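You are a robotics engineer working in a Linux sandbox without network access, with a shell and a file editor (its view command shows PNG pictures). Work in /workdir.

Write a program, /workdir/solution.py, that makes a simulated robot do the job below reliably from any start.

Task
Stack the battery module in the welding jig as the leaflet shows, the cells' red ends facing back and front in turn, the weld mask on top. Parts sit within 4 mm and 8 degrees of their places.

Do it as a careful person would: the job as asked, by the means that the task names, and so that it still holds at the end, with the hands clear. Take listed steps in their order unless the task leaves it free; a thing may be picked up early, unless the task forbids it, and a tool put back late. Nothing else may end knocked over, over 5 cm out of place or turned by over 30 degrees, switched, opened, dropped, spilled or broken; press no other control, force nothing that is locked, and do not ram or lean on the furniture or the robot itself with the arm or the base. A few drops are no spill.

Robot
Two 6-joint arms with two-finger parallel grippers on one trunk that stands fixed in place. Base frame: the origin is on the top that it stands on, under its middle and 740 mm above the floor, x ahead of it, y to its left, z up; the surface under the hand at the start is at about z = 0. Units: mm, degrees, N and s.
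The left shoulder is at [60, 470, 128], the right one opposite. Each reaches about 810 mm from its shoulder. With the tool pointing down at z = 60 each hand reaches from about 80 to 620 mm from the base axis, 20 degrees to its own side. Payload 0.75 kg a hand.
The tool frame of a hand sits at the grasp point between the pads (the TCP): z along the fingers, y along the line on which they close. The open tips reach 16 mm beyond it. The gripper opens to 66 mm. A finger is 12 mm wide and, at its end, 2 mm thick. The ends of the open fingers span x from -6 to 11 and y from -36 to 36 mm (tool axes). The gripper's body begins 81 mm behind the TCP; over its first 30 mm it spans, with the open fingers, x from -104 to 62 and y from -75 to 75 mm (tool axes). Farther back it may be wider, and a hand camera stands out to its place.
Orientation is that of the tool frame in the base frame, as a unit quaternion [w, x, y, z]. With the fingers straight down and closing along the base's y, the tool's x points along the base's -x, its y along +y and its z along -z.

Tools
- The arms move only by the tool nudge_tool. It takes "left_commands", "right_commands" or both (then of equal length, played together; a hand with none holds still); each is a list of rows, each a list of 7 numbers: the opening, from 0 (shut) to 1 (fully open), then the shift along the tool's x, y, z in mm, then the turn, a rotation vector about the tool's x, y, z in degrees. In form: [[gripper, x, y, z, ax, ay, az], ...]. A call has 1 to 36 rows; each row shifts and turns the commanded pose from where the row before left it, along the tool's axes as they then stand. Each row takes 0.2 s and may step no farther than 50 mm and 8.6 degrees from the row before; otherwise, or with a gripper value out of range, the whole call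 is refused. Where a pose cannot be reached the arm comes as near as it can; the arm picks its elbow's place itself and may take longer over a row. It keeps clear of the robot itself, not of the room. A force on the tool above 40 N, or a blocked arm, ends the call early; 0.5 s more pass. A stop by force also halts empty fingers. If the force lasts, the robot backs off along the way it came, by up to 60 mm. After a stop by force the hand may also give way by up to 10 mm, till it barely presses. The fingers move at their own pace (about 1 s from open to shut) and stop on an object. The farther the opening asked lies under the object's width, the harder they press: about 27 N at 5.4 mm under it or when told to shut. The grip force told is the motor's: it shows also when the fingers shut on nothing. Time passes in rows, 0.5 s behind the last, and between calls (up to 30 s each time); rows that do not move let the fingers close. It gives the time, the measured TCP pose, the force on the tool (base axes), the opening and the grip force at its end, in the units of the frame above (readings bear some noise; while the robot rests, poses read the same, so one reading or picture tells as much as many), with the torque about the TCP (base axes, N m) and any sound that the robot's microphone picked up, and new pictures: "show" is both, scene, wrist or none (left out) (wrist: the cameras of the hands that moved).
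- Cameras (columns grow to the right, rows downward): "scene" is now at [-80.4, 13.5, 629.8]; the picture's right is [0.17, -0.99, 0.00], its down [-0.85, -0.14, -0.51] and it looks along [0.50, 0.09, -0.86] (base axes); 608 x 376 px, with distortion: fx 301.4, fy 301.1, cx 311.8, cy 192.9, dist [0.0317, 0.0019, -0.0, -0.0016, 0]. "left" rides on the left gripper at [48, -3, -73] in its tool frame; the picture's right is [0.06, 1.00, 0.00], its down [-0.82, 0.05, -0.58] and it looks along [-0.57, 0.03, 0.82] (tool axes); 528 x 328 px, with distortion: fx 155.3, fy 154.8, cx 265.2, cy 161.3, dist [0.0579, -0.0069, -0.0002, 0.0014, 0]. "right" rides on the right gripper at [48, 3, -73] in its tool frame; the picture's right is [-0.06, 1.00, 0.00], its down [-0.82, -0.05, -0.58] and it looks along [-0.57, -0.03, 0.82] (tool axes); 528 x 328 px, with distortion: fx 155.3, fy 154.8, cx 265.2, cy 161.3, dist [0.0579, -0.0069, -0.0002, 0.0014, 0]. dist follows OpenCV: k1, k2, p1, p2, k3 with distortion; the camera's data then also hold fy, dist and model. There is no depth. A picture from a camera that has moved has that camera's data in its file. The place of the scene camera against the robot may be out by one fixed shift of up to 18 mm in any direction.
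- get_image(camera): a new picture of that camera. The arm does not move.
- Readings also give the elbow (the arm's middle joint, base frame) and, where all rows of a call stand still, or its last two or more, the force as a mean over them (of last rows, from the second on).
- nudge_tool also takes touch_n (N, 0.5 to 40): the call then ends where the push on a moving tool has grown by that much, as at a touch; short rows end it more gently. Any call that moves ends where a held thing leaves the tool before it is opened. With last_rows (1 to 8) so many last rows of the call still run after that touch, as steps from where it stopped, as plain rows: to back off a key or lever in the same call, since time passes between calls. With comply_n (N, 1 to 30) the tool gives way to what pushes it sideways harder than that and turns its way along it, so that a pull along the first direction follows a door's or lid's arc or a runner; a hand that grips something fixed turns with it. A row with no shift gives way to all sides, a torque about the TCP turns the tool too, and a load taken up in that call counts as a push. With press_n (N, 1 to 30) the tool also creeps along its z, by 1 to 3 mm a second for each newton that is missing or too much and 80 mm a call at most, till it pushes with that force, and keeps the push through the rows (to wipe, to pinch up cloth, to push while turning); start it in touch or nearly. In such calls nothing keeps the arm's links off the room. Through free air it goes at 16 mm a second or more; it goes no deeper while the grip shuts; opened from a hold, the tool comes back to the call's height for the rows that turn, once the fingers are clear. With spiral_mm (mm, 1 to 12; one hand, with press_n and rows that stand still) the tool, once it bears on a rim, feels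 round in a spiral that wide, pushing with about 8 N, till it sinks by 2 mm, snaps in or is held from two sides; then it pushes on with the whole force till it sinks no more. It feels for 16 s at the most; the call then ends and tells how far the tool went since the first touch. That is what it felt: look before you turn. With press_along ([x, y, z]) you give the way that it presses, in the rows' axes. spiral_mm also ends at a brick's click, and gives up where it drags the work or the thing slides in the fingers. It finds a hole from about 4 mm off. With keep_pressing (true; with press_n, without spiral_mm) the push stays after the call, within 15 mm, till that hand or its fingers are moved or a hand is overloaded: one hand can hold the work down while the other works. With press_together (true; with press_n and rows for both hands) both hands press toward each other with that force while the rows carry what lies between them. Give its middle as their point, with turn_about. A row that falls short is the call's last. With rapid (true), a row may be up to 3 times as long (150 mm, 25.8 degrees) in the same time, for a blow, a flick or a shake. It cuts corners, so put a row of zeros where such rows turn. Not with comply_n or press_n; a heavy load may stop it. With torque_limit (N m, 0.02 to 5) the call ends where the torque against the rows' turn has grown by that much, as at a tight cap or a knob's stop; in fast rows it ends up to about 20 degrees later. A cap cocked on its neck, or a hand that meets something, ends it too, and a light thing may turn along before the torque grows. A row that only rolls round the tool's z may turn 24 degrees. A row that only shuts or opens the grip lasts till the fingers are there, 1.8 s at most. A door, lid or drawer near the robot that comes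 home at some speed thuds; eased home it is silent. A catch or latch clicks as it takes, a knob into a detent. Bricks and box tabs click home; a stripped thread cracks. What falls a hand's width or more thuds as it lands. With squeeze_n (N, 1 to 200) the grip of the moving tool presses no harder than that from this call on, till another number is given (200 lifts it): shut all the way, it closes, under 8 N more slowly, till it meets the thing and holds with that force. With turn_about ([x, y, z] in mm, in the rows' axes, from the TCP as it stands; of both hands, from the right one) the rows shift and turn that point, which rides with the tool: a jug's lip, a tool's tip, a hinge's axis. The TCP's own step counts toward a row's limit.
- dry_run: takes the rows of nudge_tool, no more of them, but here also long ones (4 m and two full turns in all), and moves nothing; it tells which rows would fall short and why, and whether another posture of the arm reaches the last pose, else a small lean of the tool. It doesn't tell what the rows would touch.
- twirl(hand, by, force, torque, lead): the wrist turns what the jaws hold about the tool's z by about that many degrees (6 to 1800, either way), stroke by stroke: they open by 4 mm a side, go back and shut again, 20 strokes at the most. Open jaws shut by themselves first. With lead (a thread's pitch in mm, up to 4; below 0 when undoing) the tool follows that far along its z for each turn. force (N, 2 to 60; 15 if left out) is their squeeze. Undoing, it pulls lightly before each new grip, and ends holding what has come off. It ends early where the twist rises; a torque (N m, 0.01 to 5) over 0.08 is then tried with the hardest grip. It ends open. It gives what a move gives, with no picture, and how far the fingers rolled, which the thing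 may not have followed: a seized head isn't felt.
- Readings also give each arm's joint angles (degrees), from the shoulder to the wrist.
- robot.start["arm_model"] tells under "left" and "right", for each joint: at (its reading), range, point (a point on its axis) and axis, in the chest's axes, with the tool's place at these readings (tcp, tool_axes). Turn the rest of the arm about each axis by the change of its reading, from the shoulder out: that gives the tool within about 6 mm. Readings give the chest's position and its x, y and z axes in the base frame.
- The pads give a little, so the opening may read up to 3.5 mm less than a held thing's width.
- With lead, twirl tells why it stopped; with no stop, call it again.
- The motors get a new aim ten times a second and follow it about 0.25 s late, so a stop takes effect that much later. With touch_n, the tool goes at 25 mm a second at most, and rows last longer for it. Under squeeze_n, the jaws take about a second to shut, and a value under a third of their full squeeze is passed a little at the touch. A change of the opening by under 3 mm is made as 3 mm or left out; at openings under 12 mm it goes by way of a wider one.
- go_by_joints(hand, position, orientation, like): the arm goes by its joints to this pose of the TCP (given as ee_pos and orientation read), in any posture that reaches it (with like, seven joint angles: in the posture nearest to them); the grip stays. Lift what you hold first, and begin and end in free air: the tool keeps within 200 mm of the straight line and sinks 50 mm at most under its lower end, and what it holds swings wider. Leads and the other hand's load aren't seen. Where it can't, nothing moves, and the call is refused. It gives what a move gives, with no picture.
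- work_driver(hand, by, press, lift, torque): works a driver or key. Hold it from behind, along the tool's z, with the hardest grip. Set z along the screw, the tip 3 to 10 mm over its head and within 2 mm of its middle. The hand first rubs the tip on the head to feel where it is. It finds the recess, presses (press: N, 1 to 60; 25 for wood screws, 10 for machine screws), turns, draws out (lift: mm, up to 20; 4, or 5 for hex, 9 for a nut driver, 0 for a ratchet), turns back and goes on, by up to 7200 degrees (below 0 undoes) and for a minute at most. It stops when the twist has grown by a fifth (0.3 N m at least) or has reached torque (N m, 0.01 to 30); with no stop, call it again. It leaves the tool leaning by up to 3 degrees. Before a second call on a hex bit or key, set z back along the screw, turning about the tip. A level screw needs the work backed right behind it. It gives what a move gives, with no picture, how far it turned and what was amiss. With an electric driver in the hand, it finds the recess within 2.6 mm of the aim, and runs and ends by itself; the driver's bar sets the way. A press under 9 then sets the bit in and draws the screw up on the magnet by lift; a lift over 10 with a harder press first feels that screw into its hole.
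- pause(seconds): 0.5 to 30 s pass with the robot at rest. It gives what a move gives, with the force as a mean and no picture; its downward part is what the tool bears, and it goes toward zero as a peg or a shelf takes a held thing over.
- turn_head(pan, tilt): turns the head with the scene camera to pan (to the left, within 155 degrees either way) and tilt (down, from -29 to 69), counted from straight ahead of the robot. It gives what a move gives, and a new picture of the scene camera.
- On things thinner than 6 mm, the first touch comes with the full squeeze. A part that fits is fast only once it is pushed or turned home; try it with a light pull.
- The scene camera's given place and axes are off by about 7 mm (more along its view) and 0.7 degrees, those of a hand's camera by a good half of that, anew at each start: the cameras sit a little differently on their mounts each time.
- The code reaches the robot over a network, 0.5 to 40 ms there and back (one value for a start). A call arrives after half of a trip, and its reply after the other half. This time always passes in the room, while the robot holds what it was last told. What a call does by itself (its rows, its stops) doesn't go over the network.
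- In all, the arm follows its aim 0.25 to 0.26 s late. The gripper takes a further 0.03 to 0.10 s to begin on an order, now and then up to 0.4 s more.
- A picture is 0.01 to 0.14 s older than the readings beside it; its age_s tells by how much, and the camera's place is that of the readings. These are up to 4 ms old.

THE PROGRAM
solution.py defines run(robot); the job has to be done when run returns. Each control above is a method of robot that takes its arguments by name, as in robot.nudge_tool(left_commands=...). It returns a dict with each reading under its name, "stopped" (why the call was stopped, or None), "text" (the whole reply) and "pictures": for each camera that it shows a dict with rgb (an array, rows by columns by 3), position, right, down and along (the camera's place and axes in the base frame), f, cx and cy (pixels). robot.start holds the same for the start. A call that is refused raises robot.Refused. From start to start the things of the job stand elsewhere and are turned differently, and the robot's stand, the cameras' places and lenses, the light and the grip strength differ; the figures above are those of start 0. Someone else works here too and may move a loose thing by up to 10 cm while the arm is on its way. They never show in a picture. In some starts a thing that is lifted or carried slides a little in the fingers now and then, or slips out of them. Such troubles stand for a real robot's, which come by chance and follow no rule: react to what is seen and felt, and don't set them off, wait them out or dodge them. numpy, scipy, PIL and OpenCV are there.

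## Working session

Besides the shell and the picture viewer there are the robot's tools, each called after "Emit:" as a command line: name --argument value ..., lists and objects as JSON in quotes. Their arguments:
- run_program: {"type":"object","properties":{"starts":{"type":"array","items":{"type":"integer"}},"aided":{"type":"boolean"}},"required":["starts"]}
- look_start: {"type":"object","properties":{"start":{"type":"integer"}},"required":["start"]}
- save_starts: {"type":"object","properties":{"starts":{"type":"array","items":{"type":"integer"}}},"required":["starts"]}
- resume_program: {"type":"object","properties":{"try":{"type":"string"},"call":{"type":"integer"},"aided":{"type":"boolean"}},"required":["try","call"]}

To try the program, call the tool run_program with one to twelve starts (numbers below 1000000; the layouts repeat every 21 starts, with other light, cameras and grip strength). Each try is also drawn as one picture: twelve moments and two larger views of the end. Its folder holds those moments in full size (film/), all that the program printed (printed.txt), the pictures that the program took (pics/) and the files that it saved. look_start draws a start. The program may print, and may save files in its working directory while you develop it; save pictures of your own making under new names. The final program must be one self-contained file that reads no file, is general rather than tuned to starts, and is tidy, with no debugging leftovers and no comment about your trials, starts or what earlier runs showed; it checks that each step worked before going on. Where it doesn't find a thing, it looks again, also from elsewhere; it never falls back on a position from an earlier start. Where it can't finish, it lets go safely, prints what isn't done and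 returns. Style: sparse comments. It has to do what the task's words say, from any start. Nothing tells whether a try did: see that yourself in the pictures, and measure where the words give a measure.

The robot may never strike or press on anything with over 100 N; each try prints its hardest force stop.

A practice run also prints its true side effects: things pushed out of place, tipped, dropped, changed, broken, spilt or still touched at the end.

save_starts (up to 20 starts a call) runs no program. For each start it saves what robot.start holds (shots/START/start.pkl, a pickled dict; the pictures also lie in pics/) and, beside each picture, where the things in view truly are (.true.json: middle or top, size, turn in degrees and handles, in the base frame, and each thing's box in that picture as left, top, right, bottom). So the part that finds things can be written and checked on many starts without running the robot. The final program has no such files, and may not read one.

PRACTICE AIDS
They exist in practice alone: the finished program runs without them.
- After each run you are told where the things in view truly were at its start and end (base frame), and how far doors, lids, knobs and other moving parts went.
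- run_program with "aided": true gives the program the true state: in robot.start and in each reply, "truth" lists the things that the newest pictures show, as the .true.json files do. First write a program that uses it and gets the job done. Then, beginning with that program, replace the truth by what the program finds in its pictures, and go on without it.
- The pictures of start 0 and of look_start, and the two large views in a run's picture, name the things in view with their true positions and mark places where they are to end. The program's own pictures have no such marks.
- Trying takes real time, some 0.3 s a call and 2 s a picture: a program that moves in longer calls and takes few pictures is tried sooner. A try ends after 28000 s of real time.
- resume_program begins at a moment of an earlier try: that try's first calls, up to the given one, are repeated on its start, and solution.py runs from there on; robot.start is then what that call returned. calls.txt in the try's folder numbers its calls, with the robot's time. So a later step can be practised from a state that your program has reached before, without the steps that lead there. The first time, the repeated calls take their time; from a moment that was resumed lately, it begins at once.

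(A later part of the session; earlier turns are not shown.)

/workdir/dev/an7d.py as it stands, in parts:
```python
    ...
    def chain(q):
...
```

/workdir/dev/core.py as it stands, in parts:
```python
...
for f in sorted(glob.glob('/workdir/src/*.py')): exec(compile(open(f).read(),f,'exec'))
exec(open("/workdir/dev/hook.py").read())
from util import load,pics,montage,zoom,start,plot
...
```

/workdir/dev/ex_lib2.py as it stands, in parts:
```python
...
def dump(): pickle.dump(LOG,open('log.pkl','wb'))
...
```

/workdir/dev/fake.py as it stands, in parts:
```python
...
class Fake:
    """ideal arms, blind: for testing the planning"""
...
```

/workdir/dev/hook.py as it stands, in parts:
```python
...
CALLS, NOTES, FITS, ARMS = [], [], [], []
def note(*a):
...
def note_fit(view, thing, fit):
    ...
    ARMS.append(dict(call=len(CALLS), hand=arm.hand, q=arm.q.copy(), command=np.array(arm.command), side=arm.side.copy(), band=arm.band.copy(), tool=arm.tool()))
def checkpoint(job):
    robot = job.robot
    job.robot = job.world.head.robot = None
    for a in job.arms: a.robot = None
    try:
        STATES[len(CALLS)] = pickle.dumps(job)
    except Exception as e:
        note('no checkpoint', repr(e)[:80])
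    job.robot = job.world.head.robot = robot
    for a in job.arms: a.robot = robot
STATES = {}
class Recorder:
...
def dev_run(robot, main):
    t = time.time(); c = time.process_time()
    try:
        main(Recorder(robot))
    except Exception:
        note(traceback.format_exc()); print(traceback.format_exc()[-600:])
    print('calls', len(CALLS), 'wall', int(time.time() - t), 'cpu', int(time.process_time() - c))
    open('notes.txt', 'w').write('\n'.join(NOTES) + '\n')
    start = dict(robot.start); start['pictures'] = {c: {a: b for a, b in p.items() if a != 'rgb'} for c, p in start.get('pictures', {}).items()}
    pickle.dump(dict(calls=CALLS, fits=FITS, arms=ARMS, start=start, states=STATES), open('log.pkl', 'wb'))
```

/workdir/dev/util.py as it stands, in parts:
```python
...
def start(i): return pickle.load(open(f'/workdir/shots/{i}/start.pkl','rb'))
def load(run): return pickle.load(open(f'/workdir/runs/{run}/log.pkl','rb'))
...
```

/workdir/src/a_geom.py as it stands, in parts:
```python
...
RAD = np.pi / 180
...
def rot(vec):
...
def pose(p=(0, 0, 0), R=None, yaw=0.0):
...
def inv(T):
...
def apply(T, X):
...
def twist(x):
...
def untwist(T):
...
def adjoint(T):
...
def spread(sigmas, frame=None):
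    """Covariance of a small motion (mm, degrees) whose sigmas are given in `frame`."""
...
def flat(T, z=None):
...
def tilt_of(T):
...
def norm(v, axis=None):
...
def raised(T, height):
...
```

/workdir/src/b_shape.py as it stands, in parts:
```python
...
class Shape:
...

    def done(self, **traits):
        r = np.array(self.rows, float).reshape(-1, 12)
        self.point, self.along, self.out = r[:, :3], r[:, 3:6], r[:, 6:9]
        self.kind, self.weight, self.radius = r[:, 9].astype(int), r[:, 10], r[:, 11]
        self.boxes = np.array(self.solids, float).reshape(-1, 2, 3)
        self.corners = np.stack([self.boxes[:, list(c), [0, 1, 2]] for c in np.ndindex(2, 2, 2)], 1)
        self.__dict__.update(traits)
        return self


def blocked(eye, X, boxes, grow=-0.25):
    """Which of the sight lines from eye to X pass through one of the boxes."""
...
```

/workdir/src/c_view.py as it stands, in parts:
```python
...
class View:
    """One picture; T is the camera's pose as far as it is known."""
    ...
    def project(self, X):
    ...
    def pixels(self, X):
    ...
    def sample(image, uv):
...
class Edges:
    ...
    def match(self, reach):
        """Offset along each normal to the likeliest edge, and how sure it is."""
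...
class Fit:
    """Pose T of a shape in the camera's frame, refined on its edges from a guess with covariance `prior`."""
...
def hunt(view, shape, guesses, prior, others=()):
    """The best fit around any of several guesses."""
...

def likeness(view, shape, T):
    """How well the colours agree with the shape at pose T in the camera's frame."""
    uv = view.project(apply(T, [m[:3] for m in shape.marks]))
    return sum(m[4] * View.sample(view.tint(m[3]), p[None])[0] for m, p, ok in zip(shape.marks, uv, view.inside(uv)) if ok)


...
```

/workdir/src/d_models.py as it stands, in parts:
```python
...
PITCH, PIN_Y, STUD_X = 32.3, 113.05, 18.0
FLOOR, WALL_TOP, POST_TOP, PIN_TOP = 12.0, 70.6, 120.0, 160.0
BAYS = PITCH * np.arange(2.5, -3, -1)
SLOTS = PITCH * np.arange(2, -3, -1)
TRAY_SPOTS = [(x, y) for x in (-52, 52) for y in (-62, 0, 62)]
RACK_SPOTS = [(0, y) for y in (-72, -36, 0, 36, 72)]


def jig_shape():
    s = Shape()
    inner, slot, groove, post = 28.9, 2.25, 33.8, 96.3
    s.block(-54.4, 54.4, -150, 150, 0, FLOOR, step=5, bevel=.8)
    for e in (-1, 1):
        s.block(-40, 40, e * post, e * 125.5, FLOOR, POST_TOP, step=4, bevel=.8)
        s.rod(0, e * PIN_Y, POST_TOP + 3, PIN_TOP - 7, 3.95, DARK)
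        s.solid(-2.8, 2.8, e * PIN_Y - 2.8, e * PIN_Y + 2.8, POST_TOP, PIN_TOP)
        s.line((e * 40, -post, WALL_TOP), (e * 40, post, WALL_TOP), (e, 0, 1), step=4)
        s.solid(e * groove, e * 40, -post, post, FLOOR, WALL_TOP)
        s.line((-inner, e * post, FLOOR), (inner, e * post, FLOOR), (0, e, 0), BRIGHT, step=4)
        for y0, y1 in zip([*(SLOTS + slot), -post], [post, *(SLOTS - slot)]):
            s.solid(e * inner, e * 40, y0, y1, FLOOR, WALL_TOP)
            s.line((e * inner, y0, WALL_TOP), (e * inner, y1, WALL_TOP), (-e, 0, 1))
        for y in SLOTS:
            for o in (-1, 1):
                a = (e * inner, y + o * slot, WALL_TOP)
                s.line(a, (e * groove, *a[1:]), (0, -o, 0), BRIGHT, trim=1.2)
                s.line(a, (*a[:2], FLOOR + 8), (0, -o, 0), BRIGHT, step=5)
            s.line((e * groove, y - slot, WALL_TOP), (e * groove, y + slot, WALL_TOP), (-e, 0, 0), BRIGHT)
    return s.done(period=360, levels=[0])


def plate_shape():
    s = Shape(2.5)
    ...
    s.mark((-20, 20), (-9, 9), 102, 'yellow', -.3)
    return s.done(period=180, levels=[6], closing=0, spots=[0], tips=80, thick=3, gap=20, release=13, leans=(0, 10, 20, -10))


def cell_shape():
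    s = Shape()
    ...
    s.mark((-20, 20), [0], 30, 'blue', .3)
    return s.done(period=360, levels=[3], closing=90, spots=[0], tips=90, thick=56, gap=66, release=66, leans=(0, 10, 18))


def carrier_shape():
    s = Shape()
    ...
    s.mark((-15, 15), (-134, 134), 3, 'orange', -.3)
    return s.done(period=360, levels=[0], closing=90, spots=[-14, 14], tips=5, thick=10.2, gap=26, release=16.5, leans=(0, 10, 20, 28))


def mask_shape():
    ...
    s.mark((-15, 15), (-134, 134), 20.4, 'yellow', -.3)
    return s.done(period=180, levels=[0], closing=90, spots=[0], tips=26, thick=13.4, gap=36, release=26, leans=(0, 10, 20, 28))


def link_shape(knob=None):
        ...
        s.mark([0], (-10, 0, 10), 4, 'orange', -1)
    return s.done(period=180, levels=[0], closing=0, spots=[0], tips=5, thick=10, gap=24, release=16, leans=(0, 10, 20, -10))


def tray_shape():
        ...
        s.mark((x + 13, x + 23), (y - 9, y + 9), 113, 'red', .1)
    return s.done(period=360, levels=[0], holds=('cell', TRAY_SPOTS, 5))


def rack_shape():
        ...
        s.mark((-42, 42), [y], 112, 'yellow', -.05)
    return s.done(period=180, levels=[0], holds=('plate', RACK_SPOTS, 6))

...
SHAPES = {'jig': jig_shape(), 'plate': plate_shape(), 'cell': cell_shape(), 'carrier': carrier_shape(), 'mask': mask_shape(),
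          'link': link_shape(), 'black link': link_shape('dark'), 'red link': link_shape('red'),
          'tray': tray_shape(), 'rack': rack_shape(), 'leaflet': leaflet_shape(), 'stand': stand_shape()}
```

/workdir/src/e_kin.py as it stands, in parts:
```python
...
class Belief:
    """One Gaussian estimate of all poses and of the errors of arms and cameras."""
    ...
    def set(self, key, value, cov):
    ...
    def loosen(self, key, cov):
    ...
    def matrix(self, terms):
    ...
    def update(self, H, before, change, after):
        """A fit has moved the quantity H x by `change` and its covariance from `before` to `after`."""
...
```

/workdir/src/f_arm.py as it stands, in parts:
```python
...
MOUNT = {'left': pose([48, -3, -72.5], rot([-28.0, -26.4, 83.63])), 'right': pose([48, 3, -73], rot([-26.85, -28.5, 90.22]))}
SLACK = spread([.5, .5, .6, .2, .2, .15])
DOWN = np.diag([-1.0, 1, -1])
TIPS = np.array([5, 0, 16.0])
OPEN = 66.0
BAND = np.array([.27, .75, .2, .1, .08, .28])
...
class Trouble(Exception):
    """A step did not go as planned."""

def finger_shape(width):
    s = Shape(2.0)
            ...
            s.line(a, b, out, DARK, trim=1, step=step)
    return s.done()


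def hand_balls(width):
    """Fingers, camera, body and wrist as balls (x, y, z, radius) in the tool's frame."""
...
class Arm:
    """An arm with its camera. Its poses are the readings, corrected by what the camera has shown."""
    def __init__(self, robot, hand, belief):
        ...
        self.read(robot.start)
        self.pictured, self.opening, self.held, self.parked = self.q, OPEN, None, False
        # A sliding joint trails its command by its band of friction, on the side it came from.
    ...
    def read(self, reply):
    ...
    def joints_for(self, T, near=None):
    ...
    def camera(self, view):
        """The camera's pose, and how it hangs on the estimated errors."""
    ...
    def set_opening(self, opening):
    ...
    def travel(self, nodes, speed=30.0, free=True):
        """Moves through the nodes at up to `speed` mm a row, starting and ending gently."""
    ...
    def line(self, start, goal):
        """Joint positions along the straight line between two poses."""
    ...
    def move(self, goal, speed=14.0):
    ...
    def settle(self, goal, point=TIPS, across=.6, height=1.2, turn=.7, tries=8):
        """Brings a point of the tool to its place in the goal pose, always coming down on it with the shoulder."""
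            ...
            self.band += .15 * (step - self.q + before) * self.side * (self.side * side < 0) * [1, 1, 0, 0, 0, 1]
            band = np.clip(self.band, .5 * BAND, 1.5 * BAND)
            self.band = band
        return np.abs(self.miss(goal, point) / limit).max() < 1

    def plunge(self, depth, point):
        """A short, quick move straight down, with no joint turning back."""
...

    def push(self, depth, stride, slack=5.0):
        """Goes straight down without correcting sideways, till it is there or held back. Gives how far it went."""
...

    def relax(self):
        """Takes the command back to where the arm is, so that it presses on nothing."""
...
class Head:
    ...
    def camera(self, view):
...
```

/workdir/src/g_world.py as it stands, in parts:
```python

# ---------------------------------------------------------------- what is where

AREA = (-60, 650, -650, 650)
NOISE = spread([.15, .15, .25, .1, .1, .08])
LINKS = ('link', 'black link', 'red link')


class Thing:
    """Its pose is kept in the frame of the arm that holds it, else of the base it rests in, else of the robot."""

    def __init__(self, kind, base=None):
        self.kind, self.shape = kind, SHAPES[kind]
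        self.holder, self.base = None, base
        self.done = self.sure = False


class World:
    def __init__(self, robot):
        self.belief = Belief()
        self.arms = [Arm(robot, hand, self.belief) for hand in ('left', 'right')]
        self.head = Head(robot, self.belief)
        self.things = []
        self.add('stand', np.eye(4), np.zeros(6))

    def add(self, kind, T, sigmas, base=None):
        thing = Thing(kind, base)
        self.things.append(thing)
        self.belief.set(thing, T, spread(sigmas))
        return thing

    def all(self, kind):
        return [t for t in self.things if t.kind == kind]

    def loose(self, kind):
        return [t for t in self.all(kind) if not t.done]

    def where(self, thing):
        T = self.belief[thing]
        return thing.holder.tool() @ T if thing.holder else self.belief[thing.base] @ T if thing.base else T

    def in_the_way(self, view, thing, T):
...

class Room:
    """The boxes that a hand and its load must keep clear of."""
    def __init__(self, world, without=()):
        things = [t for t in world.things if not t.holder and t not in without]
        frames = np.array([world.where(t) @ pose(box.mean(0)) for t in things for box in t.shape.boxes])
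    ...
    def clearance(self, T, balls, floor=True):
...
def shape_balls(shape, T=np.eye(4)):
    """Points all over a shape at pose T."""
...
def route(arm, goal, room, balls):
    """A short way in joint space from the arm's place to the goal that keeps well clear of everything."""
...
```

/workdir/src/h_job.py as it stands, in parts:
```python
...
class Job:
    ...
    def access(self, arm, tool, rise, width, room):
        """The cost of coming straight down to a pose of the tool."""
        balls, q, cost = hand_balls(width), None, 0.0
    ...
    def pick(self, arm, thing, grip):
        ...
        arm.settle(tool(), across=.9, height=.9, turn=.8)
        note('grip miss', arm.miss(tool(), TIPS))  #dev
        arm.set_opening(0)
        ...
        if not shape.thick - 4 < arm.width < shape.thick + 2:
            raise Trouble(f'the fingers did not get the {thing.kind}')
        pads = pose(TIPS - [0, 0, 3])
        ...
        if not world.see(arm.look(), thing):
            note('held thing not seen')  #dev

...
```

View /workdir/pics/a.png

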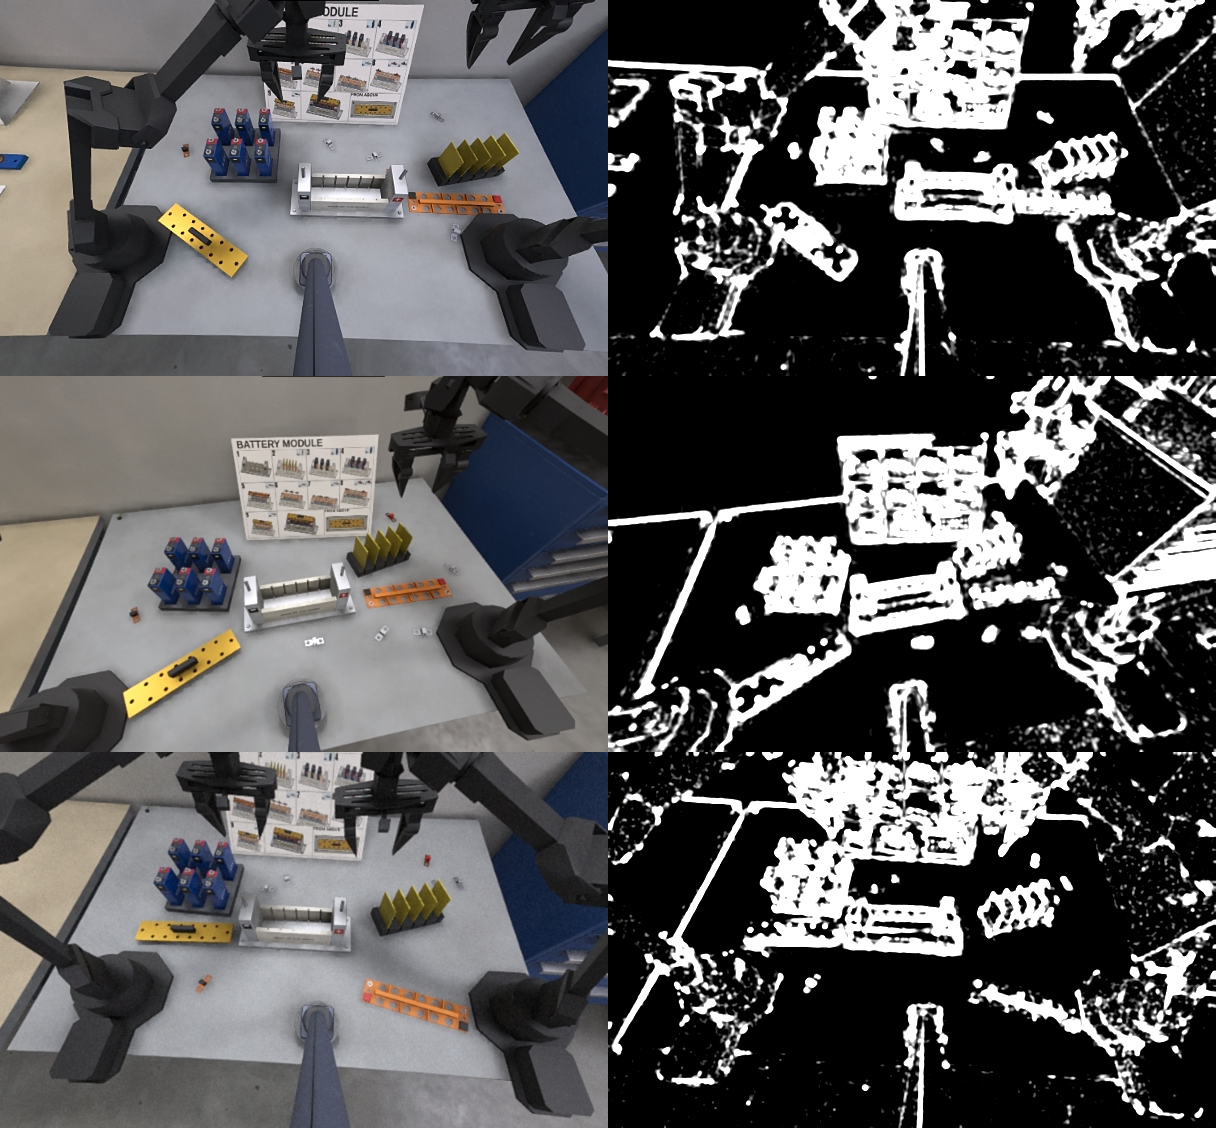

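```bash
cd /workdir && cp -r src /tmp/src_old && python - <<'EOF'
import re
def sub(f,a,b,n=1):
    s=open(f).read(); assert a in s,(f,a); open(f,'w').write(s.replace(a,b) if n==0 else s.replace(a,b,n))
d='src/d_models.py'
sub(d,'''def jig_shape():''','''class Grip:
    """A way to hold a shape: the tool's pose T in its frame, and the fingers' openings."""

    def __init__(self, T, cost, thick, gap, release):
        self.T, self.cost, self.thick, self.gap, self.release = T, cost, thick, gap, release


def grips(closing, tips, leans, spots=(0,), cost=0, **openings):
    return [Grip(pose([0, spot, tips + 5 * abs(np.sin(lean * RAD))], rot([0, 0, closing + flip]) @ rot([0, -lean, 0]) @ DOWN) @ pose(-TIPS),
                 cost + abs(lean) / 8, **openings) for lean in leans for flip in (0, 180) for spot in spots]


def jig_shape():''')
sub(d,'''RACK_SPOTS = [(0, y) for y in (-72, -36, 0, 36, 72)]
''','''RACK_SPOTS = [(0, y) for y in (-72, -36, 0, 36, 72)]
DOWN = np.diag([-1.0, 1, -1])
TIPS = np.array([5, 0, 16.0])
''')
sub('src/f_arm.py','''DOWN = np.diag([-1.0, 1, -1])
TIPS = np.array([5, 0, 16.0])
''','')
sub(d,"s.done(period=360, levels=[0])\n\n\ndef plate","s.done()\n\n\ndef plate")
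sub(d,"period=180, levels=[6], closing=0, spots=[0], tips=80, thick=3, gap=20, release=13, leans=(0, 10, 20, -10))","period=180, grips=grips(0, 80, (0, 10, 20, -10), thick=3, gap=20, release=13))")
sub(d,"period=360, levels=[3], closing=90, spots=[0], tips=90, thick=56, gap=66, release=66, leans=(0, 10, 18))","grips=grips(90, 90, (0, 10, 18), thick=56, gap=66, release=66))")
sub(d,"period=360, levels=[0], closing=90, spots=[-14, 14], tips=5, thick=10.2, gap=26, release=16.5, leans=(0, 10, 20, 28))","grips=grips(90, 5, (0, 10, 20, 28), (-14, 14), thick=10.2, gap=26, release=16.5))")
sub(d,"period=180, levels=[0], closing=90, spots=[0], tips=26, thick=13.4, gap=36, release=26, leans=(0, 10, 20, 28))","period=180, grips=grips(90, 26, (0, 10, 20, 28), thick=13.4, gap=36, release=26))")
sub(d,"    return s.done(period=180, levels=[0], closing=0, spots=[0], tips=5, thick=10, gap=24, release=16, leans=(0, 10, 20, -10))",
"""    lengthwise = grips(0, 5, (0, 10, 20, 30, -10), thick=10, gap=24, release=16)
    return s.done(period=180, grips=lengthwise + grips(90, 7, (0, 10, 20, 30, -10), cost=4, thick=14.8, gap=30, release=20))""")
sub(d,"period=360, levels=[0], holds=('cell'","holds=('cell'")
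sub(d,"period=180, levels=[0], holds=('plate'","period=180, holds=('plate'")
sub(d,"s.done(period=360, levels=[0])","s.done()")
b='src/b_shape.py'
sub(b,"    def done(self, **traits):","    def done(self, period=360, grips=(), holds=None):")
sub(b,"        self.__dict__.update(traits)\n","        self.top = self.boxes[:, 1, 2].max(initial=0)\n        self.period, self.grips, self.holds = period, grips, holds\n")
c='src/c_view.py'
s=open(c).read()
s=s[:s.index('def likeness(')]+'''def likeness(view, marks, T):
    """How well the colours agree with the marks of a shape at pose T: 1 at best."""
    uv = view.pixels(apply(T, [m[:3] for m in marks]))
    shown = [(m[4], View.sample(view.tint(m[3]), p[None])[0]) for m, p, ok in zip(marks, uv, view.inside(uv)) if ok]
    return sum(w * tint for w, tint in shown) / max(sum(w for w, _ in shown if w > 0), .1)


def sweep(view, marks, area, yaws, free=1, count=1, pitch=3.0):
    """Poses on the table, in the area (x0, x1, y0, y1), at which the colours agree best with the marks, with their scores."""
    pad = int(max(np.hypot(*m[:2]) for m in marks) / pitch) + 2
    xs, ys = (np.arange(a - pad * pitch, b + (pad + 1) * pitch, pitch) for a, b in (area[:2], area[2:]))
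    nx, ny = len(xs) - 2 * pad, len(ys) - 2 * pad
    layers = {}
    for z in {m[2] for m in marks}:
        C = apply(inv(view.T), np.stack(np.meshgrid(xs, ys, [z], indexing='ij'), -1)[:, :, 0])
        uv = view.project(C)
        shown = view.inside(uv) & (C[..., 2] > 10)
        for tint in {m[3] for m in marks if m[2] == z}:
            layers[z, tint] = View.sample(view.tint(tint) * free, uv) * shown
    best, turn = np.full((nx, ny), -9, np.float32), np.zeros((nx, ny))
    for yaw in yaws:
        total = np.zeros((nx, ny), np.float32)
        shifts = np.round(apply(pose(yaw=yaw), [m[:3] for m in marks])[:, :2] / pitch).astype(int) + pad
        for (i, j), (_, _, z, tint, weight) in zip(shifts, marks):
            total += np.float32(weight) * layers[z, tint][i:i + nx, j:j + ny]
        turn[total > best] = yaw
        best = np.maximum(best, total)
    found, r, full = [], int(30 / pitch), sum(m[4] for m in marks if m[4] > 0)
    for _ in range(count):
        i, j = np.unravel_index(best.argmax(), best.shape)
        found.append((float(best[i, j]) / full, pose([xs[i + pad], ys[j + pad], 0], yaw=turn[i, j])))
        best[max(i - r, 0):i + r + 1, max(j - r, 0):j + r + 1] = -9
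    return found
'''
open(c,'w').write(s)

g='src/g_world.py'
s=open(g).read()
head='''

# ---------------------------------------------------------------- what is where

AREA = (-60, 650, -650, 650)
NOISE = spread([.15, .15, .25, .1, .1, .08])
ROUGH = [8, 8, .5, .2, .2, 4]
LINKS = ('link', 'black link', 'red link')


class Thing:
    """Its pose is kept in the frame of the arm that holds it, else of the base it rests in, else of the robot."""

    def __init__(self, kind, base=None):
        self.kind, self.shape = kind, SHAPES[kind]
        self.holder, self.base = None, base
        self.lost = self.done = False


class World:
    def __init__(self, robot):
        self.belief = Belief()
        self.arms = [Arm(robot, hand, self.belief) for hand in ('left', 'right')]
        self.head = Head(robot, self.belief)
        self.things = []
        self.add('stand', np.eye(4), np.zeros(6))

    def add(self, kind, T=None, sigmas=ROUGH, base=None):
        thing = Thing(kind, base)
        self.things.append(thing)
        self.locate(thing, np.eye(4) if T is None else T, sigmas, base)
        thing.lost = T is None
        return thing

    def locate(self, thing, T, sigmas, base=None):
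        thing.base, thing.lost = base, False
        self.belief.set(thing, T, spread(sigmas))

    def known(self):
        return [t for t in self.things if not t.lost and not (t.base and t.base.lost)]

    def where(self, thing):
        T = self.belief[thing]
        return thing.holder.tool() @ T if thing.holder else self.belief[thing.base] @ T if thing.base else T

    def in_the_way(self, view, thing, T):
        """The other things that may hide a thing at pose T in the camera's frame, in that frame."""
        def extent(shape, pose_):
            X = apply(pose_, shape.corners.reshape(-1, 3))
            return (X[:, :2] / np.maximum(X[:, 2:], 1)).min(0), (X[:, :2] / np.maximum(X[:, 2:], 1)).max(0)
        low, high = extent(thing.shape, T)
        found = []
        for other in self.things:
            if other is not thing and other.holder in (None, view.source) and (other in self.known() or other.base is thing):
                To = T @ self.belief[other] if other.base is thing else inv(view.T) @ self.where(other)
                a, b = extent(other.shape, To)
                if (a < high + .1).all() and (b > low - .1).all():
                    found.append((other.shape, To))
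        return found

    def see(self, view, thing, need=.42, doubt=None, shape=None):
        """Looks for a thing where it is expected, with some added doubt; if it is there, all estimates learn from it."""
        belief, source = self.belief, view.source
        C, terms = (belief[source.mount], [(source.mount, np.eye(6))]) if thing.holder else source.camera(view)
        T = inv(C) @ (belief[thing] if thing.holder else self.where(thing))
        terms = [(key, -adjoint(inv(T)) @ block) for key, block in terms] + [(thing, np.eye(6))]
        H = belief.matrix(terms + ([(thing.base, adjoint(inv(belief[thing])))] if thing.base else []))
        others = () if shape else self.in_the_way(view, thing, T)
        doubt = np.zeros((6, 6)) if doubt is None else doubt
        fit = Fit(view, shape or thing.shape, T, H @ belief.cov @ H.T + doubt + NOISE, others)
        note_fit(view, thing, fit)  #dev
        if fit.score < need or fit.seen < 8:
            return False
        belief.loosen(thing, doubt)
        belief.update(H, fit.prior, untwist(inv(T) @ fit.T), fit.cov)
        view.T = source.camera(view)[0]
        return True

    def see_fingers(self, view):
        fingers = Thing('stand')
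        fingers.holder = view.source
        self.belief.set(fingers, np.eye(4), np.zeros((6, 6)))
        hidden, view.hidden = view.hidden, np.zeros_like(view.hidden)
        found = self.see(view, fingers, .4, shape=finger_shape(view.width))
        view.hidden = hidden
        return found

    def uncovered(self, view, grow=2):
        """Where the picture shows none of the things that are known."""
        cover = np.zeros((view.h, view.w), np.uint8)
        for thing in self.known():
            for box in apply(inv(view.T) @ self.where(thing), thing.shape.corners):
                X = np.concatenate([np.linspace(box[a], box[a | bit], 8) for a in range(8) for bit in (1, 2, 4) if not a & bit])
                X = X[X[:, 2] > 10]
                if len(X) > 2:
                    cv2.fillConvexPoly(cover, cv2.convexHull(np.round(view.project(X)).astype(np.int32)), 1)
        return 1 - np.maximum(cv2.dilate(cover, np.ones((2 * grow + 1,) * 2)), view.hidden).astype(np.float32)

    def marks(self, thing):
        """The coloured marks of a thing; of a holder, with the parts that are still in it."""
        inside = [self.belief[t][:2, 3] for t in self.things if t.base is thing]
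        return [m for m in thing.shape.marks if not thing.shape.holds or m[2] <= thing.shape.top
                or any(abs(m[1] - y) < 16 and abs(m[0] - x) < 45 for x, y in inside)]

    def leads(self, view, thing, area=AREA, count=1):
        """Where on the table the picture suggests a lost thing, with scores."""
        yaws = range(0, thing.shape.period, 15 if thing.kind in LINKS else 4)
        return sweep(view, self.marks(thing), area, yaws, self.uncovered(view), count)

    def confirm(self, view, thing, T):
        """Takes a lost thing as found if a hand's picture shows its edges and colours near pose T."""
        turns = (-24, -12, 0, 12, 24) if thing.kind in LINKS else (0,)
        guesses = [inv(view.T) @ T @ pose(yaw=turn) for turn in turns]
        fit = hunt(view, thing.shape, guesses, spread([4, 4, 1.5, .5, .5, 4]), self.in_the_way(view, thing, guesses[len(turns) // 2]))
        if fit is None:
            return False
        T = flat(view.T @ fit.T, 0)
        note('  confirm', thing.kind, fit.score, fit.seen, likeness(view, self.marks(thing), T), untwist(T))  #dev
        if fit.score < .36 or likeness(view, self.marks(thing), T) < .25:
            return False
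        self.locate(thing, T, [2, 2, .5, .3, .3, 2])
        thing.lost = not self.see(view, thing, .36)
        return not thing.lost


'''
s=head+s[s.index('class Room:'):]
s=s.replace("[t for t in world.things if not t.holder and t not in without]","[t for t in world.known() if not t.holder and t not in without]")
open(g,'w').write(s)
EOF
cat > src/h_rig.py <<'EOF'


# ---------------------------------------------------------------- moving about and finding things

class Rig:
    """The robot in its surroundings."""

    def __init__(self, robot):
        self.robot = robot
        self.world = World(robot)
        self.belief, self.arms = self.world.belief, self.world.arms
        self.jig = None

    def balls(self, arm):
        if arm.held:
            return np.r_[hand_balls(arm.width), shape_balls(arm.held.shape, self.belief[arm.held])]
        return hand_balls(max(arm.width, arm.opening))

    def drive(self, arm, T):
        q = arm.joints_for(T)
        if q is None:
            raise Trouble('a pose is out of reach')
        arm.travel(route(arm, q, Room(self.world), self.balls(arm)))

    def park(self, arm):
        if not arm.parked:
            self.drive(arm, pose([330, arm.shoulder[1], 320], rot([0, -10, 0]) @ DOWN))
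            arm.parked = True

    def go(self, arm, T):
        for other in self.arms:
            if other is not arm:
                self.park(other)
        arm.parked = False
        self.drive(arm, T)

    def vantage(self, arm, point, heading, slant, distances, margin=35):
        """A pose in free air from which the hand's camera sees the point, or None."""
        room, balls, turn = Room(self.world), self.balls(arm), rot([0, 0, heading])
        for distance in distances:
            for lean in (slant - 10, slant - 20, slant):
                T = pose(point + turn @ rot([0, -slant, 0]) @ [0, 0, distance], turn @ rot([0, -lean, 0]) @ DOWN)
                T = T @ pose(-MOUNT[arm.hand][:3, 3])
                q = arm.joints_for(T)
                if q is not None and q[2] > 25 and room.clearance(T, balls) > margin:
                    return T

    def overview(self, pan=0.0, tilt=58.0):
        for arm in self.arms:
            self.park(arm)
        view = self.world.head.look(pan, tilt)
        if self.jig:
            self.world.see(view, self.jig, .25)
        return view

    def close_view(self, point, distances):
        """A hand's picture of a point on the table, or None."""
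        around = apply(pose(point), [(x, y, 3) for x in (-20, 20) for y in (-20, 20)])
        ways = []
        for arm in (a for a in self.arms if not a.held):
            way = point[:2] - arm.shoulder[:2]
            for turn in (0, 45, -45, 90, -90, 140, -140):
                for slant in (0, -15, 15, 30, 45):
                    T = self.vantage(arm, point, np.degrees(np.arctan2(way[1], way[0])) + turn, slant, distances, 25)
                    if T is not None:
                        eye = apply(T, MOUNT[arm.hand][:3, 3])
                        hidden = sum(blocked(apply(inv(B), eye), apply(inv(B), around), t.shape.boxes).sum()
                                     for t in self.world.known() for B in [self.world.where(t)])
                        ways.append((norm(eye - point) + 60 * hidden + abs(turn) / 6 + abs(slant) / 2 + norm(way) / 20, arm, T))
                if ways and min(w[0] for w in ways) < distances[0] + 45:
                    break
        if not ways:
            return None
        _, arm, T = min(ways, key=lambda w: w[0])
        self.go(arm, T)
        return arm.look()

    def survey(self):
        world = self.world
        for arm in self.arms:
            world.see_fingers(arm.view(self.robot.start['pictures'][arm.hand]))
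        for pan, tilt in ((0, 58), (10, 50), (-10, 66)):
            view = self.overview(pan, tilt)
            guesses = [inv(view.T) @ pose([x, y, 0]) for x in range(140, 321, 60) for y in range(-120, 121, 60)]
            fit = hunt(view, SHAPES['jig'], guesses, spread([13, 13, 4, .5, .5, 2.5]))
            note('jig', fit.score, fit.seen)  #dev
            if fit and fit.score > .25:
                break
        else:
            raise Trouble('the jig was not found')
        self.jig = world.add('jig', flat(view.T @ fit.T, 0), [15, 15, .3, .05, .05, 3])
        world.see(view, self.jig, .25)
        world.add('leaflet', sweep(view, SHAPES['leaflet'].marks, (350, 650, -350, 350), range(-20, 21, 3))[0][1], np.zeros(6))
        for kind in ('tray', 'rack', 'carrier', 'mask'):
            thing = world.add(kind)
            if thing.shape.holds:
                part, spots, z = thing.shape.holds
                for x, y in spots:
                    world.add(part, pose([x, y, z]), [1.2, 1.2, .5, .7, .7, 1.5], thing)
            score, T = sweep(view, thing.shape.marks, AREA, range(0, thing.shape.period, 4))[0]
            note('sweep', kind, score, untwist(T))  #dev
            if score > .25:
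                world.locate(thing, T, ROUGH)
                world.see(view, thing, .3)
        for kind in ('link',) * 4 + LINKS:
            world.add(kind)
        for arm in self.arms:
            self.calibrate(arm)
        self.search([t for t in world.things if t.lost and t.shape.holds])

    def calibrate(self, arm):
        """Learns the errors of an arm's joints from views of the jig."""
        side, seen = np.sign(arm.shoulder[1]), 0
        for heading, slant in ((-80, 38), (-140, 28), (-60, 12), (0, 35), (60, 5)):
            point = apply(self.belief[self.jig], [0, side * 50, 50])
            T = self.vantage(arm, point, side * heading, slant, (250, 280, 310))
            if T is not None:
                self.go(arm, T)
                seen += self.world.see(arm.look(), self.jig)
        note('offsets', arm.hand, seen, self.belief[arm.offset], untwist(self.belief[self.jig]))  #dev
        if not seen:
            raise Trouble(f'the {arm.hand} hand does not see the jig')

    def views(self, near):
        """Pictures to search in: of the place `near`, from the head, then from the hands all over the table."""
        if near is not None:
            yield self.close_view(np.r_[near[:2], 0], (240, 280))
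        yield self.overview()
        jig = self.belief[self.jig][:2, 3]
        behind = [self.world.where(t)[:2, 3] * (1 + 130 / norm(self.world.where(t)[:2, 3])) for t in self.world.known() if t.shape.holds]
        for point in [jig + [125, 70], jig + [125, -70], *behind, *((x, y) for y in (-480, -240, 0, 240, 480) for x in (520, 300, 80))]:
            if Room(self.world).clearance(pose([*point, 10]), np.zeros((1, 4)), floor=False) > 0:
                yield self.close_view(np.r_[point, 0], (230, 270, 320))
        yield self.overview(15, 50)
        yield self.overview(-15, 50)

    def search(self, things, near=None):
        """Looks till these things are all known."""
        world, tried = self.world, []
        views = self.views(near)
        while any(t.lost for t in things):
            view = next(views, False)
            if view is False:
                return
            kinds = {t.kind: t for t in things if t.lost and view}
            leads = [(score, kind, T) for kind, t in kinds.items() for score, T in world.leads(view, t, count=7 if kind == 'link' else 2)]
            note('leads', *(f'{k} {s:.2f} {T[:2, 3]}' for s, k, T in leads if s > .1))  #dev
            for score, kind, T in sorted(leads, key=lambda lead: -lead[0]):
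                thing = next((t for t in things if t.lost and t.kind == kind), None)
                taken = [world.where(t)[:2, 3] for t in world.known() if t.kind in LINKS] + [p for k, p in tried if k == kind]
                if thing and score > .22 and all(norm(T[:2, 3] - p) > 25 for p in taken):
                    tried.append((kind, T[:2, 3]))
                    self.inspect(thing, T)

    def inspect(self, thing, T):
        view = self.close_view(T[:3, 3], (150, 180, 210, 250) if thing.kind in LINKS else (240, 280, 320))
        x, y = T[:2, 3]
        leads = self.world.leads(view, thing, (x - 40, x + 40, y - 40, y + 40), 2) if view else ()
        return any(score > .15 and self.world.confirm(view, thing, T) for score, T in leads)
EOF
git init -q 2>/dev/null; rm src/h_job.py; cat > src/i_job.py <<'EOF'


# ---------------------------------------------------------------- the job

class Place:
    """Where a part is to be put: its pose in the base, and the rims it passes on the way down.

    A rim is its height over the seat and the edges of the part's underside that may be tipped in first."""

    def __init__(self, base, T, rims=(), final=False):
        self.base, self.T, self.rims, self.final = base, T, rims, final
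        self.height = rims[0][0] if rims else 0


class Setting:
    """Putting down the part that an arm holds."""

    def __init__(self, job, arm, place, turn):
        self.job, self.world, self.arm, self.thing, self.place = job, job.world, arm, arm.held, place
        self.turn = pose(R=place.T[:3, :3]) @ pose(yaw=turn)

    def seat(self):
        return self.job.seat(self.place) @ pose(R=self.place.T[:3, :3].T)

    def tool(self, height=0, motion=np.eye(4)):
        return self.seat() @ raised(motion, height) @ self.turn @ inv(self.world.belief[self.thing])

    def point(self, edge=(0, 0, 0)):
        return apply(self.world.belief[self.thing] @ inv(self.turn), edge)

    def height(self):
        return (inv(self.seat()) @ self.world.where(self.thing))[2, 3]

    def look(self):
        view = self.arm.look()
        self.job.check_held(self.arm, view)
        if self.place.base:
            self.world.see(view, self.place.base, .35)

    def peck(self, rim, shift):
        """Hovers just over the rim and dips."""
        for _ in range(2):
            ready = self.arm.settle(self.tool(rim + 2.5, pose(shift)), self.point(), across=.55, turn=.7, tries=6)
            if ready:
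                break
        note('  peck', ready, self.arm.miss(self.tool(rim + 2.5), self.point()))  #dev
        self.arm.plunge(self.height() - rim + 6, self.point())

    def tip_in(self, rim, edge):
        """Dips one edge in, slides it against its wall, and rights the part on the way down."""
        edge = np.array(edge, float)
        way = edge / norm(edge)

        def tool(tilt, offset, depth):
            R = rot(np.cross([0, 0, 1], way) * tilt * np.degrees(2 / norm(edge)))
            return self.tool(rim - depth, pose(edge + offset * way, R) @ pose(-edge))

        path = [tool(*step) for step in ((1, -3, -3), (1, -3, 2), (1, 2.5, 2.2), (.6, 2.5, 5), (0, 2, 10), (0, 0, 14))]
        if any(self.arm.joints_for(T, self.arm.q) is None for T in path):
            return self.peck(rim, (0, 0, 0))
        self.arm.move(path[0], 6)
        self.arm.settle(path[0], self.point(edge), across=1.5, height=2, turn=1.5, tries=3)
        self.arm.settle(path[1], self.point(edge), across=1.5, height=.8, turn=1.5, tries=3)
        note('  tipped', self.arm.miss(path[1], self.point(edge)))  #dev
        self.arm.travel(self.arm.line(path[1], path[2]), 3)
        note('  slid', self.arm.miss(path[1], self.point(edge)))  #dev
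        self.arm.travel([q for a, b in zip(path[2:], path[3:]) for q in self.arm.line(a, b)], 4, free=False)

    def enter(self, rim, edges):
        shifts = [(0, 0, 0)] * 3 + [(0, .7, 0), (0, -.7, 0), (.7, 0, 0), (-.7, 0, 0), (0, 1.3, 0), (0, -1.3, 0), (0, 0, 0)]
        for attempt, shift in enumerate(shifts):
            self.arm.move(self.tool(rim + 6), 8)
            self.look()
            if edges and attempt % 3 < 2:
                self.tip_in(rim, edges[attempt % len(edges)])
            else:
                self.peck(rim, shift)
            note('entry', rim, attempt, self.height() - rim, self.arm.miss(self.tool(self.height()), self.point()))  #dev
            if self.height() < rim - 2.5:
                return
        raise Trouble(f'the {self.thing.kind} does not go in')

    def lower(self):
        for rim, edges in self.place.rims:
            self.enter(rim, edges)
        self.arm.move(self.tool(min(self.height(), 4)), 8)
        for shift in ((0, 0, 0), (0, 0, 0), (0, 2, 0), (0, -2, 0), (2, 0, 0), (-2, 0, 0)):
            self.arm.move(self.tool(-3.5, pose(shift)), 4)
            note('seat', self.height(), self.arm.miss(self.tool(), self.point()))  #dev
            if self.height() < 1.2:
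                break
            self.arm.move(self.tool(self.height() + 2), 4) if any(shift) else None
        self.arm.relax()


class Job(Rig):

    # ---- planning

    def seat(self, place):
        return self.belief[place.base] @ place.T if place.base else place.T

    def access(self, arm, tool, rise, width, room):
        """The cost of coming straight down to a pose of the tool."""
        balls, q, cost = hand_balls(width), None, 0.0
        for height in (0, rise / 2, rise):
            q = arm.joints_for(raised(tool, height), q)
            if q is None or q[2] < 20:
                return np.inf
            gap = room.clearance(raised(tool, height), balls, floor=False)
            if gap < 1.5:
                return np.inf
            margin = np.minimum(q - arm.chain.low, arm.chain.high - q).min()
            cost = max(cost, max(0, 42 - q[2]) ** 2 / 60 + max(0, 8 - margin) / 2 + max(0, 5 - gap))
        return cost

    @staticmethod
    def depth(thing, grip):
        """How far the fingertips reach down the thing."""
        return thing.shape.top - apply(grip.T, TIPS)[2]

    def options(self, thing, start, place):
        """Ways to carry a thing from the pose `start` to a place: cost, thing, arm, grip, and the turn of one that has no front."""
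        room = Room(self.world, [thing])
        for arm in self.arms:
            for grip in thing.shape.grips:
                cost = grip.cost + self.access(arm, flat(start) @ grip.T, self.depth(thing, grip) + 30, grip.gap, room)
                for turn in range(0, 360, thing.shape.period) if cost < np.inf else ():
                    tool = self.seat(place) @ pose(yaw=turn) @ grip.T
                    total = cost + self.access(arm, tool, place.height + 18, grip.release, room)
                    if total < np.inf:
                        yield total + norm(start[:2, 3] - arm.shoulder[:2]) / 100, thing, arm, grip, turn

    def best(self, things, place, start=None):
        options = (o for t in things for o in self.options(t, self.world.where(t) if start is None else start, place))
        return min(options, key=lambda o: o[0], default=(np.inf,))

    def stops(self, thing):
        """Places where one hand may leave a thing for the other, the best first."""
        world = self.world
        if thing.kind == 'plate':
            taken = [self.belief[t][1, 3] for t in world.known() if t.base is self.jig and t is not thing]
            free = sorted((y for y in SLOTS if all(abs(y - other) > 10 for other in taken)), key=lambda y: abs(y + self.belief[self.jig][1, 3]))
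            yield from (Place(self.jig, pose([0, y, FLOOR]), [(WALL_TOP - FLOOR, ())]) for y in free)
            return
        view = self.overview()
        plain = cv2.erode(world.uncovered(view) * (view.tint('busy') < .8), np.ones((7, 7)))
        room, balls = Room(world, [thing]), shape_balls(thing.shape)
        spots = [(x, y) for x in range(60, 441, 20) for y in range(-160, 161, 20)]
        for x, y in sorted(spots, key=lambda p: np.hypot(p[0] - 60, abs(p[1]) + 470)):
            for yaw in range(0, thing.shape.period, 45):
                T = pose([x, y, 0], yaw=yaw)
                if View.sample(plain, view.pixels(apply(T, balls[:, :3] * [1, 1, 0]))).mean() > .97 and room.clearance(T, balls, False) > 25:
                    yield Place(None, T)

    # ---- handling

    def sight(self, arm, thing, doubt):
        view = arm.look()
        if thing.base and not self.world.see(view, thing.base, .35) and thing.base is not self.jig:
            return False
        return self.world.see(view, thing, doubt=spread(doubt))

    def check_held(self, arm, view):
        """Makes sure that the fingers still have their thing, and sees how it sits in them."""
        thing = arm.held
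        if arm.width < arm.grip.thick - (2.4 if thing.kind == 'plate' else 4.5):
            raise Trouble(f'the {thing.kind} slipped out')
        pads = inv(self.belief[thing]) @ pose(TIPS - [0, 0, 3])
        return any(self.world.see(view, thing, need, spread(doubt, pads))
                   for need, doubt in ((.5, [.3, .05, .3, .05, .4, .1]), (.35, [4, .3, 4, .5, 6, .5])))

    def pick(self, arm, thing, grip):
        world, depth = self.world, self.depth(thing, grip)

        def tool(height=0):
            return raised(flat(world.where(thing)) @ grip.T, height)

        arm.opening = grip.gap
        self.go(arm, tool(depth + 30))
        for height, doubt in ((8, [1.5, 1.5, .3, .1, .1, 1.5]), (5, [.3, .3, .1, 0, 0, .3])):
            if not self.sight(arm, thing, doubt):
                raise Missing(thing)
            if height > 5:
                arm.move(tool(depth + height))
        arm.settle(tool(depth + 5), across=1.2, height=2.5, turn=1.2)
        arm.move(tool(1), 8)
        arm.settle(tool(), across=.9, height=.9, turn=.8)
        note('grip miss', arm.miss(tool(), TIPS))  #dev
        arm.set_opening(0)
        note('width', arm.width)  #dev
        if not max(grip.thick - 4, .6) < arm.width < grip.thick + 2:
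            raise Trouble(f'the fingers did not get the {thing.kind}')
        rims = [(thing.base.shape.top - thing.base.shape.holds[2], ())] if thing.base and thing.base.shape.holds else ()
        arm.origin = Place(thing.base, flat(self.belief[thing]), rims)
        pads = pose(TIPS - [0, 0, 3])
        miss = untwist(inv(pads) @ inv(arm.tool()) @ world.where(thing) @ grip.T @ pads) * [1, 0, 1, 0, 1, 0]
        held = pads @ twist(miss) @ inv(pads) @ inv(grip.T)
        self.belief.set(thing, held, spread([1, .2, .8, .5, 1.5, .6], inv(held) @ pads))
        thing.holder, thing.base, arm.held, arm.grip = arm, None, thing, grip
        arm.move(raised(arm.tool(), 35), 8)
        if not self.check_held(arm, arm.look()):
            note('held thing not seen')  #dev

    def put(self, arm, place, turn):
        thing, setting = arm.held, Setting(self, arm, place, turn)
        self.go(arm, setting.tool(place.height + 18))
        setting.look()
        setting.lower()
        arm.set_opening(arm.grip.release)
        thing.holder = arm.held = None
        goal = place.T @ pose(yaw=turn)
        self.world.locate(thing, goal, [.8, .8, 1.2, .7, .7, 1] if place.base else [2, 2, .5, .2, .2, 2], place.base)
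        arm.move(raised(arm.tool(), self.depth(thing, arm.grip) + 20), 8)
        seen = self.sight(arm, thing, np.zeros(6)) or self.sight(arm, thing, [3, 3, 4, 3, 3, 4])
        miss = untwist(inv(goal) @ self.belief[thing])
        note('placed', thing.kind, seen, miss)  #dev
        if not seen:
            raise Missing(thing)
        if place.final and (norm(miss[:3]) > 3 or norm(miss[3:]) > 5):
            raise Trouble(f'the {thing.kind} does not sit right')
        thing.done = place.final

    def carry(self, option, place):
        _, thing, arm, grip, turn = option
        note('carry', thing.kind, arm.hand, option[0], untwist(place.T), 'lean', tilt_of(grip.T @ pose(R=DOWN)), grip.thick)  #dev
        self.pick(arm, thing, grip)
        self.put(arm, place, turn)

    def bring(self, kind, place):
        world = self.world
        if kind in LINKS:
            self.search([t for t in world.things if t.kind in LINKS and not t.done and not t.sought])
            for t in world.things:
                t.sought = t.sought or t.kind in LINKS
        wanted = [t for t in world.things if t.kind == kind and not t.done]
        if not any(t in world.known() for t in wanted):
            self.search([wanted[0].base if wanted[0].base and wanted[0].base.lost else wanted[0]])
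        things = [t for t in wanted if t in world.known()]
        if not things:
            raise Trouble(f'no {kind} was found')
        option = self.best(things, place)
        if option[0] > 14:
            thing = min(things, key=lambda t: min(norm(world.where(t)[:2, 3] - arm.shoulder[:2]) for arm in self.arms))
            for stop in self.stops(thing):
                second = self.best([thing], place, self.seat(stop))
                first = self.best([thing], stop) if second[0] < 14 else second
                if first[0] < min(option[0], 22) and second[0] < 14:
                    self.carry(first, stop)
                    option = self.best([thing], place)
                    break
        if option[0] == np.inf:
            raise Trouble(f'no hand can bring a {kind} to its place')
        self.carry(option, place)

    def steps(self):
        def at(x, y, z, rims, yaw=0):
            return Place(self.jig, pose([x, y, z], yaw=yaw), rims, True)

        def cell(k):
            top = (108, [(0, np.sign(BAYS[k]) * 14, 0)]) if k in (0, 5) else (102, [(0, 14, 0), (0, -14, 0)])
            return at(0, BAYS[k], FLOOR, [top, (WALL_TOP - FLOOR, [(28, 0, 0), (-28, 0, 0)])], 180 * (k % 2))

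        def link(x, y):
            return at(x, y, POST_TOP + 4, [(8, ())])

        side = np.sign(self.belief[next(t for t in self.world.things if t.kind == 'rack')][1, 3])
        return [*(('plate', at(0, y, FLOOR, [(WALL_TOP - FLOOR, ())])) for y in SLOTS * -side),
                *(('cell', cell(k)) for k in (0, 2, 4, 1, 3, 5)),
                ('carrier', at(0, 0, POST_TOP, [(PIN_TOP - POST_TOP, ())])),
                *(('link', link(STUD_X, y)) for y in SLOTS[::2]),
                *(('link', link(-STUD_X, y)) for y in SLOTS[1::2]),
                ('black link', link(-STUD_X, 3 * PITCH)), ('red link', link(-STUD_X, -3 * PITCH)),
                ('mask', at(0, 0, POST_TOP + 6, [(17.6, ())]))]

    def work(self):
        self.survey()
        self.todo = self.steps()
        self.finish()

    def finish(self):
        while self.todo:
            checkpoint(self)  #dev
            self.bring(*self.todo[0])
            self.todo.pop(0)
        for arm in self.arms:
            self.park(arm)


def run(robot):
    Job(robot).work()
EOF
python - <<'EOF'
def sub(f,a,b,n=1):
    s=open(f).read(); assert a in s,(f,a); open(f,'w').write(s.replace(a,b) if n==0 else s.replace(a,b,n))
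sub('/workdir/src/g_world.py',"self.lost = self.done = False","self.lost = self.sought = self.done = False")
f='/workdir/src/f_arm.py'
sub(f,'''def finger_shape''','''class Missing(Trouble):
    def __init__(self, thing):
        super().__init__(f'the {thing.kind} is not where it should be')
        self.thing = thing


def finger_shape''')
s=open(f).read()
s=s[:s.index('    def push(')]+s[s.index('    def relax('):]
s=s.replace("""            band = np.clip(self.band, .5 * BAND, 1.5 * BAND)
            self.band = band
""","""            self.band = np.clip(self.band, .5 * BAND, 1.5 * BAND)
""").replace("self.pictured, self.opening, self.held, self.parked = self.q, OPEN, None, False","self.pictured, self.opening, self.parked = self.q, OPEN, False\n        self.held = self.grip = self.origin = None")
open(f,'w').write(s)
h='/workdir/dev/hook.py'
s=open(h).read()
s=s[:s.index('def checkpoint')]+'''import io
class Saver(pickle.Pickler):
    def persistent_id(self, o):
        if isinstance(o, type) and globals().get(o.__name__) is o: return ('cls', o.__name__)
        if isinstance(o, Shape): return ('shape', next(k for k, v in SHAPES.items() if v is o))
        if isinstance(o, Recorder) or type(o).__name__ == 'Fake': return ('robot', 0)
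def checkpoint(job):
    f = io.BytesIO(); Saver(f).dump(job); STATES[len(CALLS)] = f.getvalue(); note('checkpoint', len(job.todo))
def restore(data, robot):
    class Loader(pickle.Unpickler):
        def persistent_load(self, p): return globals()[p[1]] if p[0] == 'cls' else SHAPES[p[1]] if p[0] == 'shape' else robot
    return Loader(io.BytesIO(data)).load()
'''+s[s.index('STATES = {}'):]
s=s.replace("print(traceback.format_exc()[-600:])","print(traceback.format_exc()[-120:])")
open(h,'w').write(s)
EOF
rm -rf .git
cat > dev/t_plan.py <<'EOF'
from fake import *
def truth(i):
    out=[]
    for c in('scene','left','right'):
        for t in json.load(open(f'/workdir/shots/{i}/pics/000_{c}.true.json'))['things']:
            if t['centre'] not in [o['centre'] for o in out]: out.append(t)
    return out
def one(i):
    NOTES.clear();r=Fake(i);job=Job(r);w=job.world
    real=World.see
    World.see=lambda self,view,thing,*a,**k: real(self,view,thing,*a,**k) if isinstance(view.source,Head) else True
    Arm.look=lambda self:type('V',(),dict(source=self))()
    def search(things,near=None):
        for t in truth(i):
            k={'cell link':'link','black end lug':'black link','red end lug':'red link'}.get(t['name'])
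            th=next((x for x in things if x.lost and x.kind==k),None)
            if th: w.locate(th,pose([*t['centre'][:2],0],yaw=t['yaw']+90),ROUGH)
    job.search=search
    oc=job.carry;out=[]
    def carry(o,p):
        job.cur=p;r.thick=o[3].thick;out.append(f"{o[1].kind[:2]}{o[2].hand[0]}{'' if p.final else '*'}{o[0]:.0f}/{tilt_of(o[3].T@pose(R=DOWN)):.0f}{'x' if o[3].thick==14.8 else ''}");oc(o,p)
    job.carry=carry;t=time.time();ob=job.bring
    def bring(k,p):
        try: ob(k,p)
        except Trouble as e:
            if 'was found' in str(e): return
            if 'no hand' in str(e): out.append('!!'+k);return
            raise
    job.bring=bring
    try: job.work()
    except Trouble as e: out.append(str(e));traceback.print_exc(limit=-3)
    World.see=real
    print(i,untwist(job.belief[job.jig])[:2].round(),' '.join(o for o in out if not re.match(r'(pl|ce)[lr]\d/',o)),'calls',r.n,int(time.time()-t),'s',flush=True)
    return job
import re
if __name__=='__main__':
    for i in map(int,sys.argv[1:]): one(i)
EOF
cd dev && python -c "
import json
print([t for t in json.load(open('/workdir/shots/1/pics/000_scene.true.json'))['things'] if 'l' in t['name'] and 'link' in t['name'] or 'lug' in t['name']][-2:])"; timeout 500 python t_plan.py 0 1 13
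```

```text
[{'name': 'cell link', 'centre': [503.0, -391.0, 8.0], 'size': [48.0, 15.0, 15.0], 'yaw': -136.0, 'tilt': 0, 'foot_top_z': [0.0, 15.0], 'box': [430, 112, 445, 123]}, {'name': 'cell link', 'centre': [110.0, -357.0, 8.0], 'size': [48.0, 15.0, 15.0], 'yaw': 158.0, 'tilt': 0, 'foot_top_z': [0.0, 15.0], 'box': [450, 223, 461, 241]}]Traceback (most recent call last):
  File "/workdir/dev/t_plan.py", line 37, in <module>
    for i in map(int,sys.argv[1:]): one(i)
                                    ~~~^^^
  File "/workdir/dev/t_plan.py", line 30, in one
    try: job.work()
         ~~~~~~~~^^
  File "/workdir/src/i_job.py", line 279, in work
    self.finish()
    ~~~~~~~~~~~^^
  File "/workdir/src/i_job.py", line 283, in finish
    checkpoint(self)  #dev
    ~~~~~~~~~~^^^^^^
  File "<string>", line 24, in checkpoint
AttributeError: Can't get local object 'one.<locals>.search'
```

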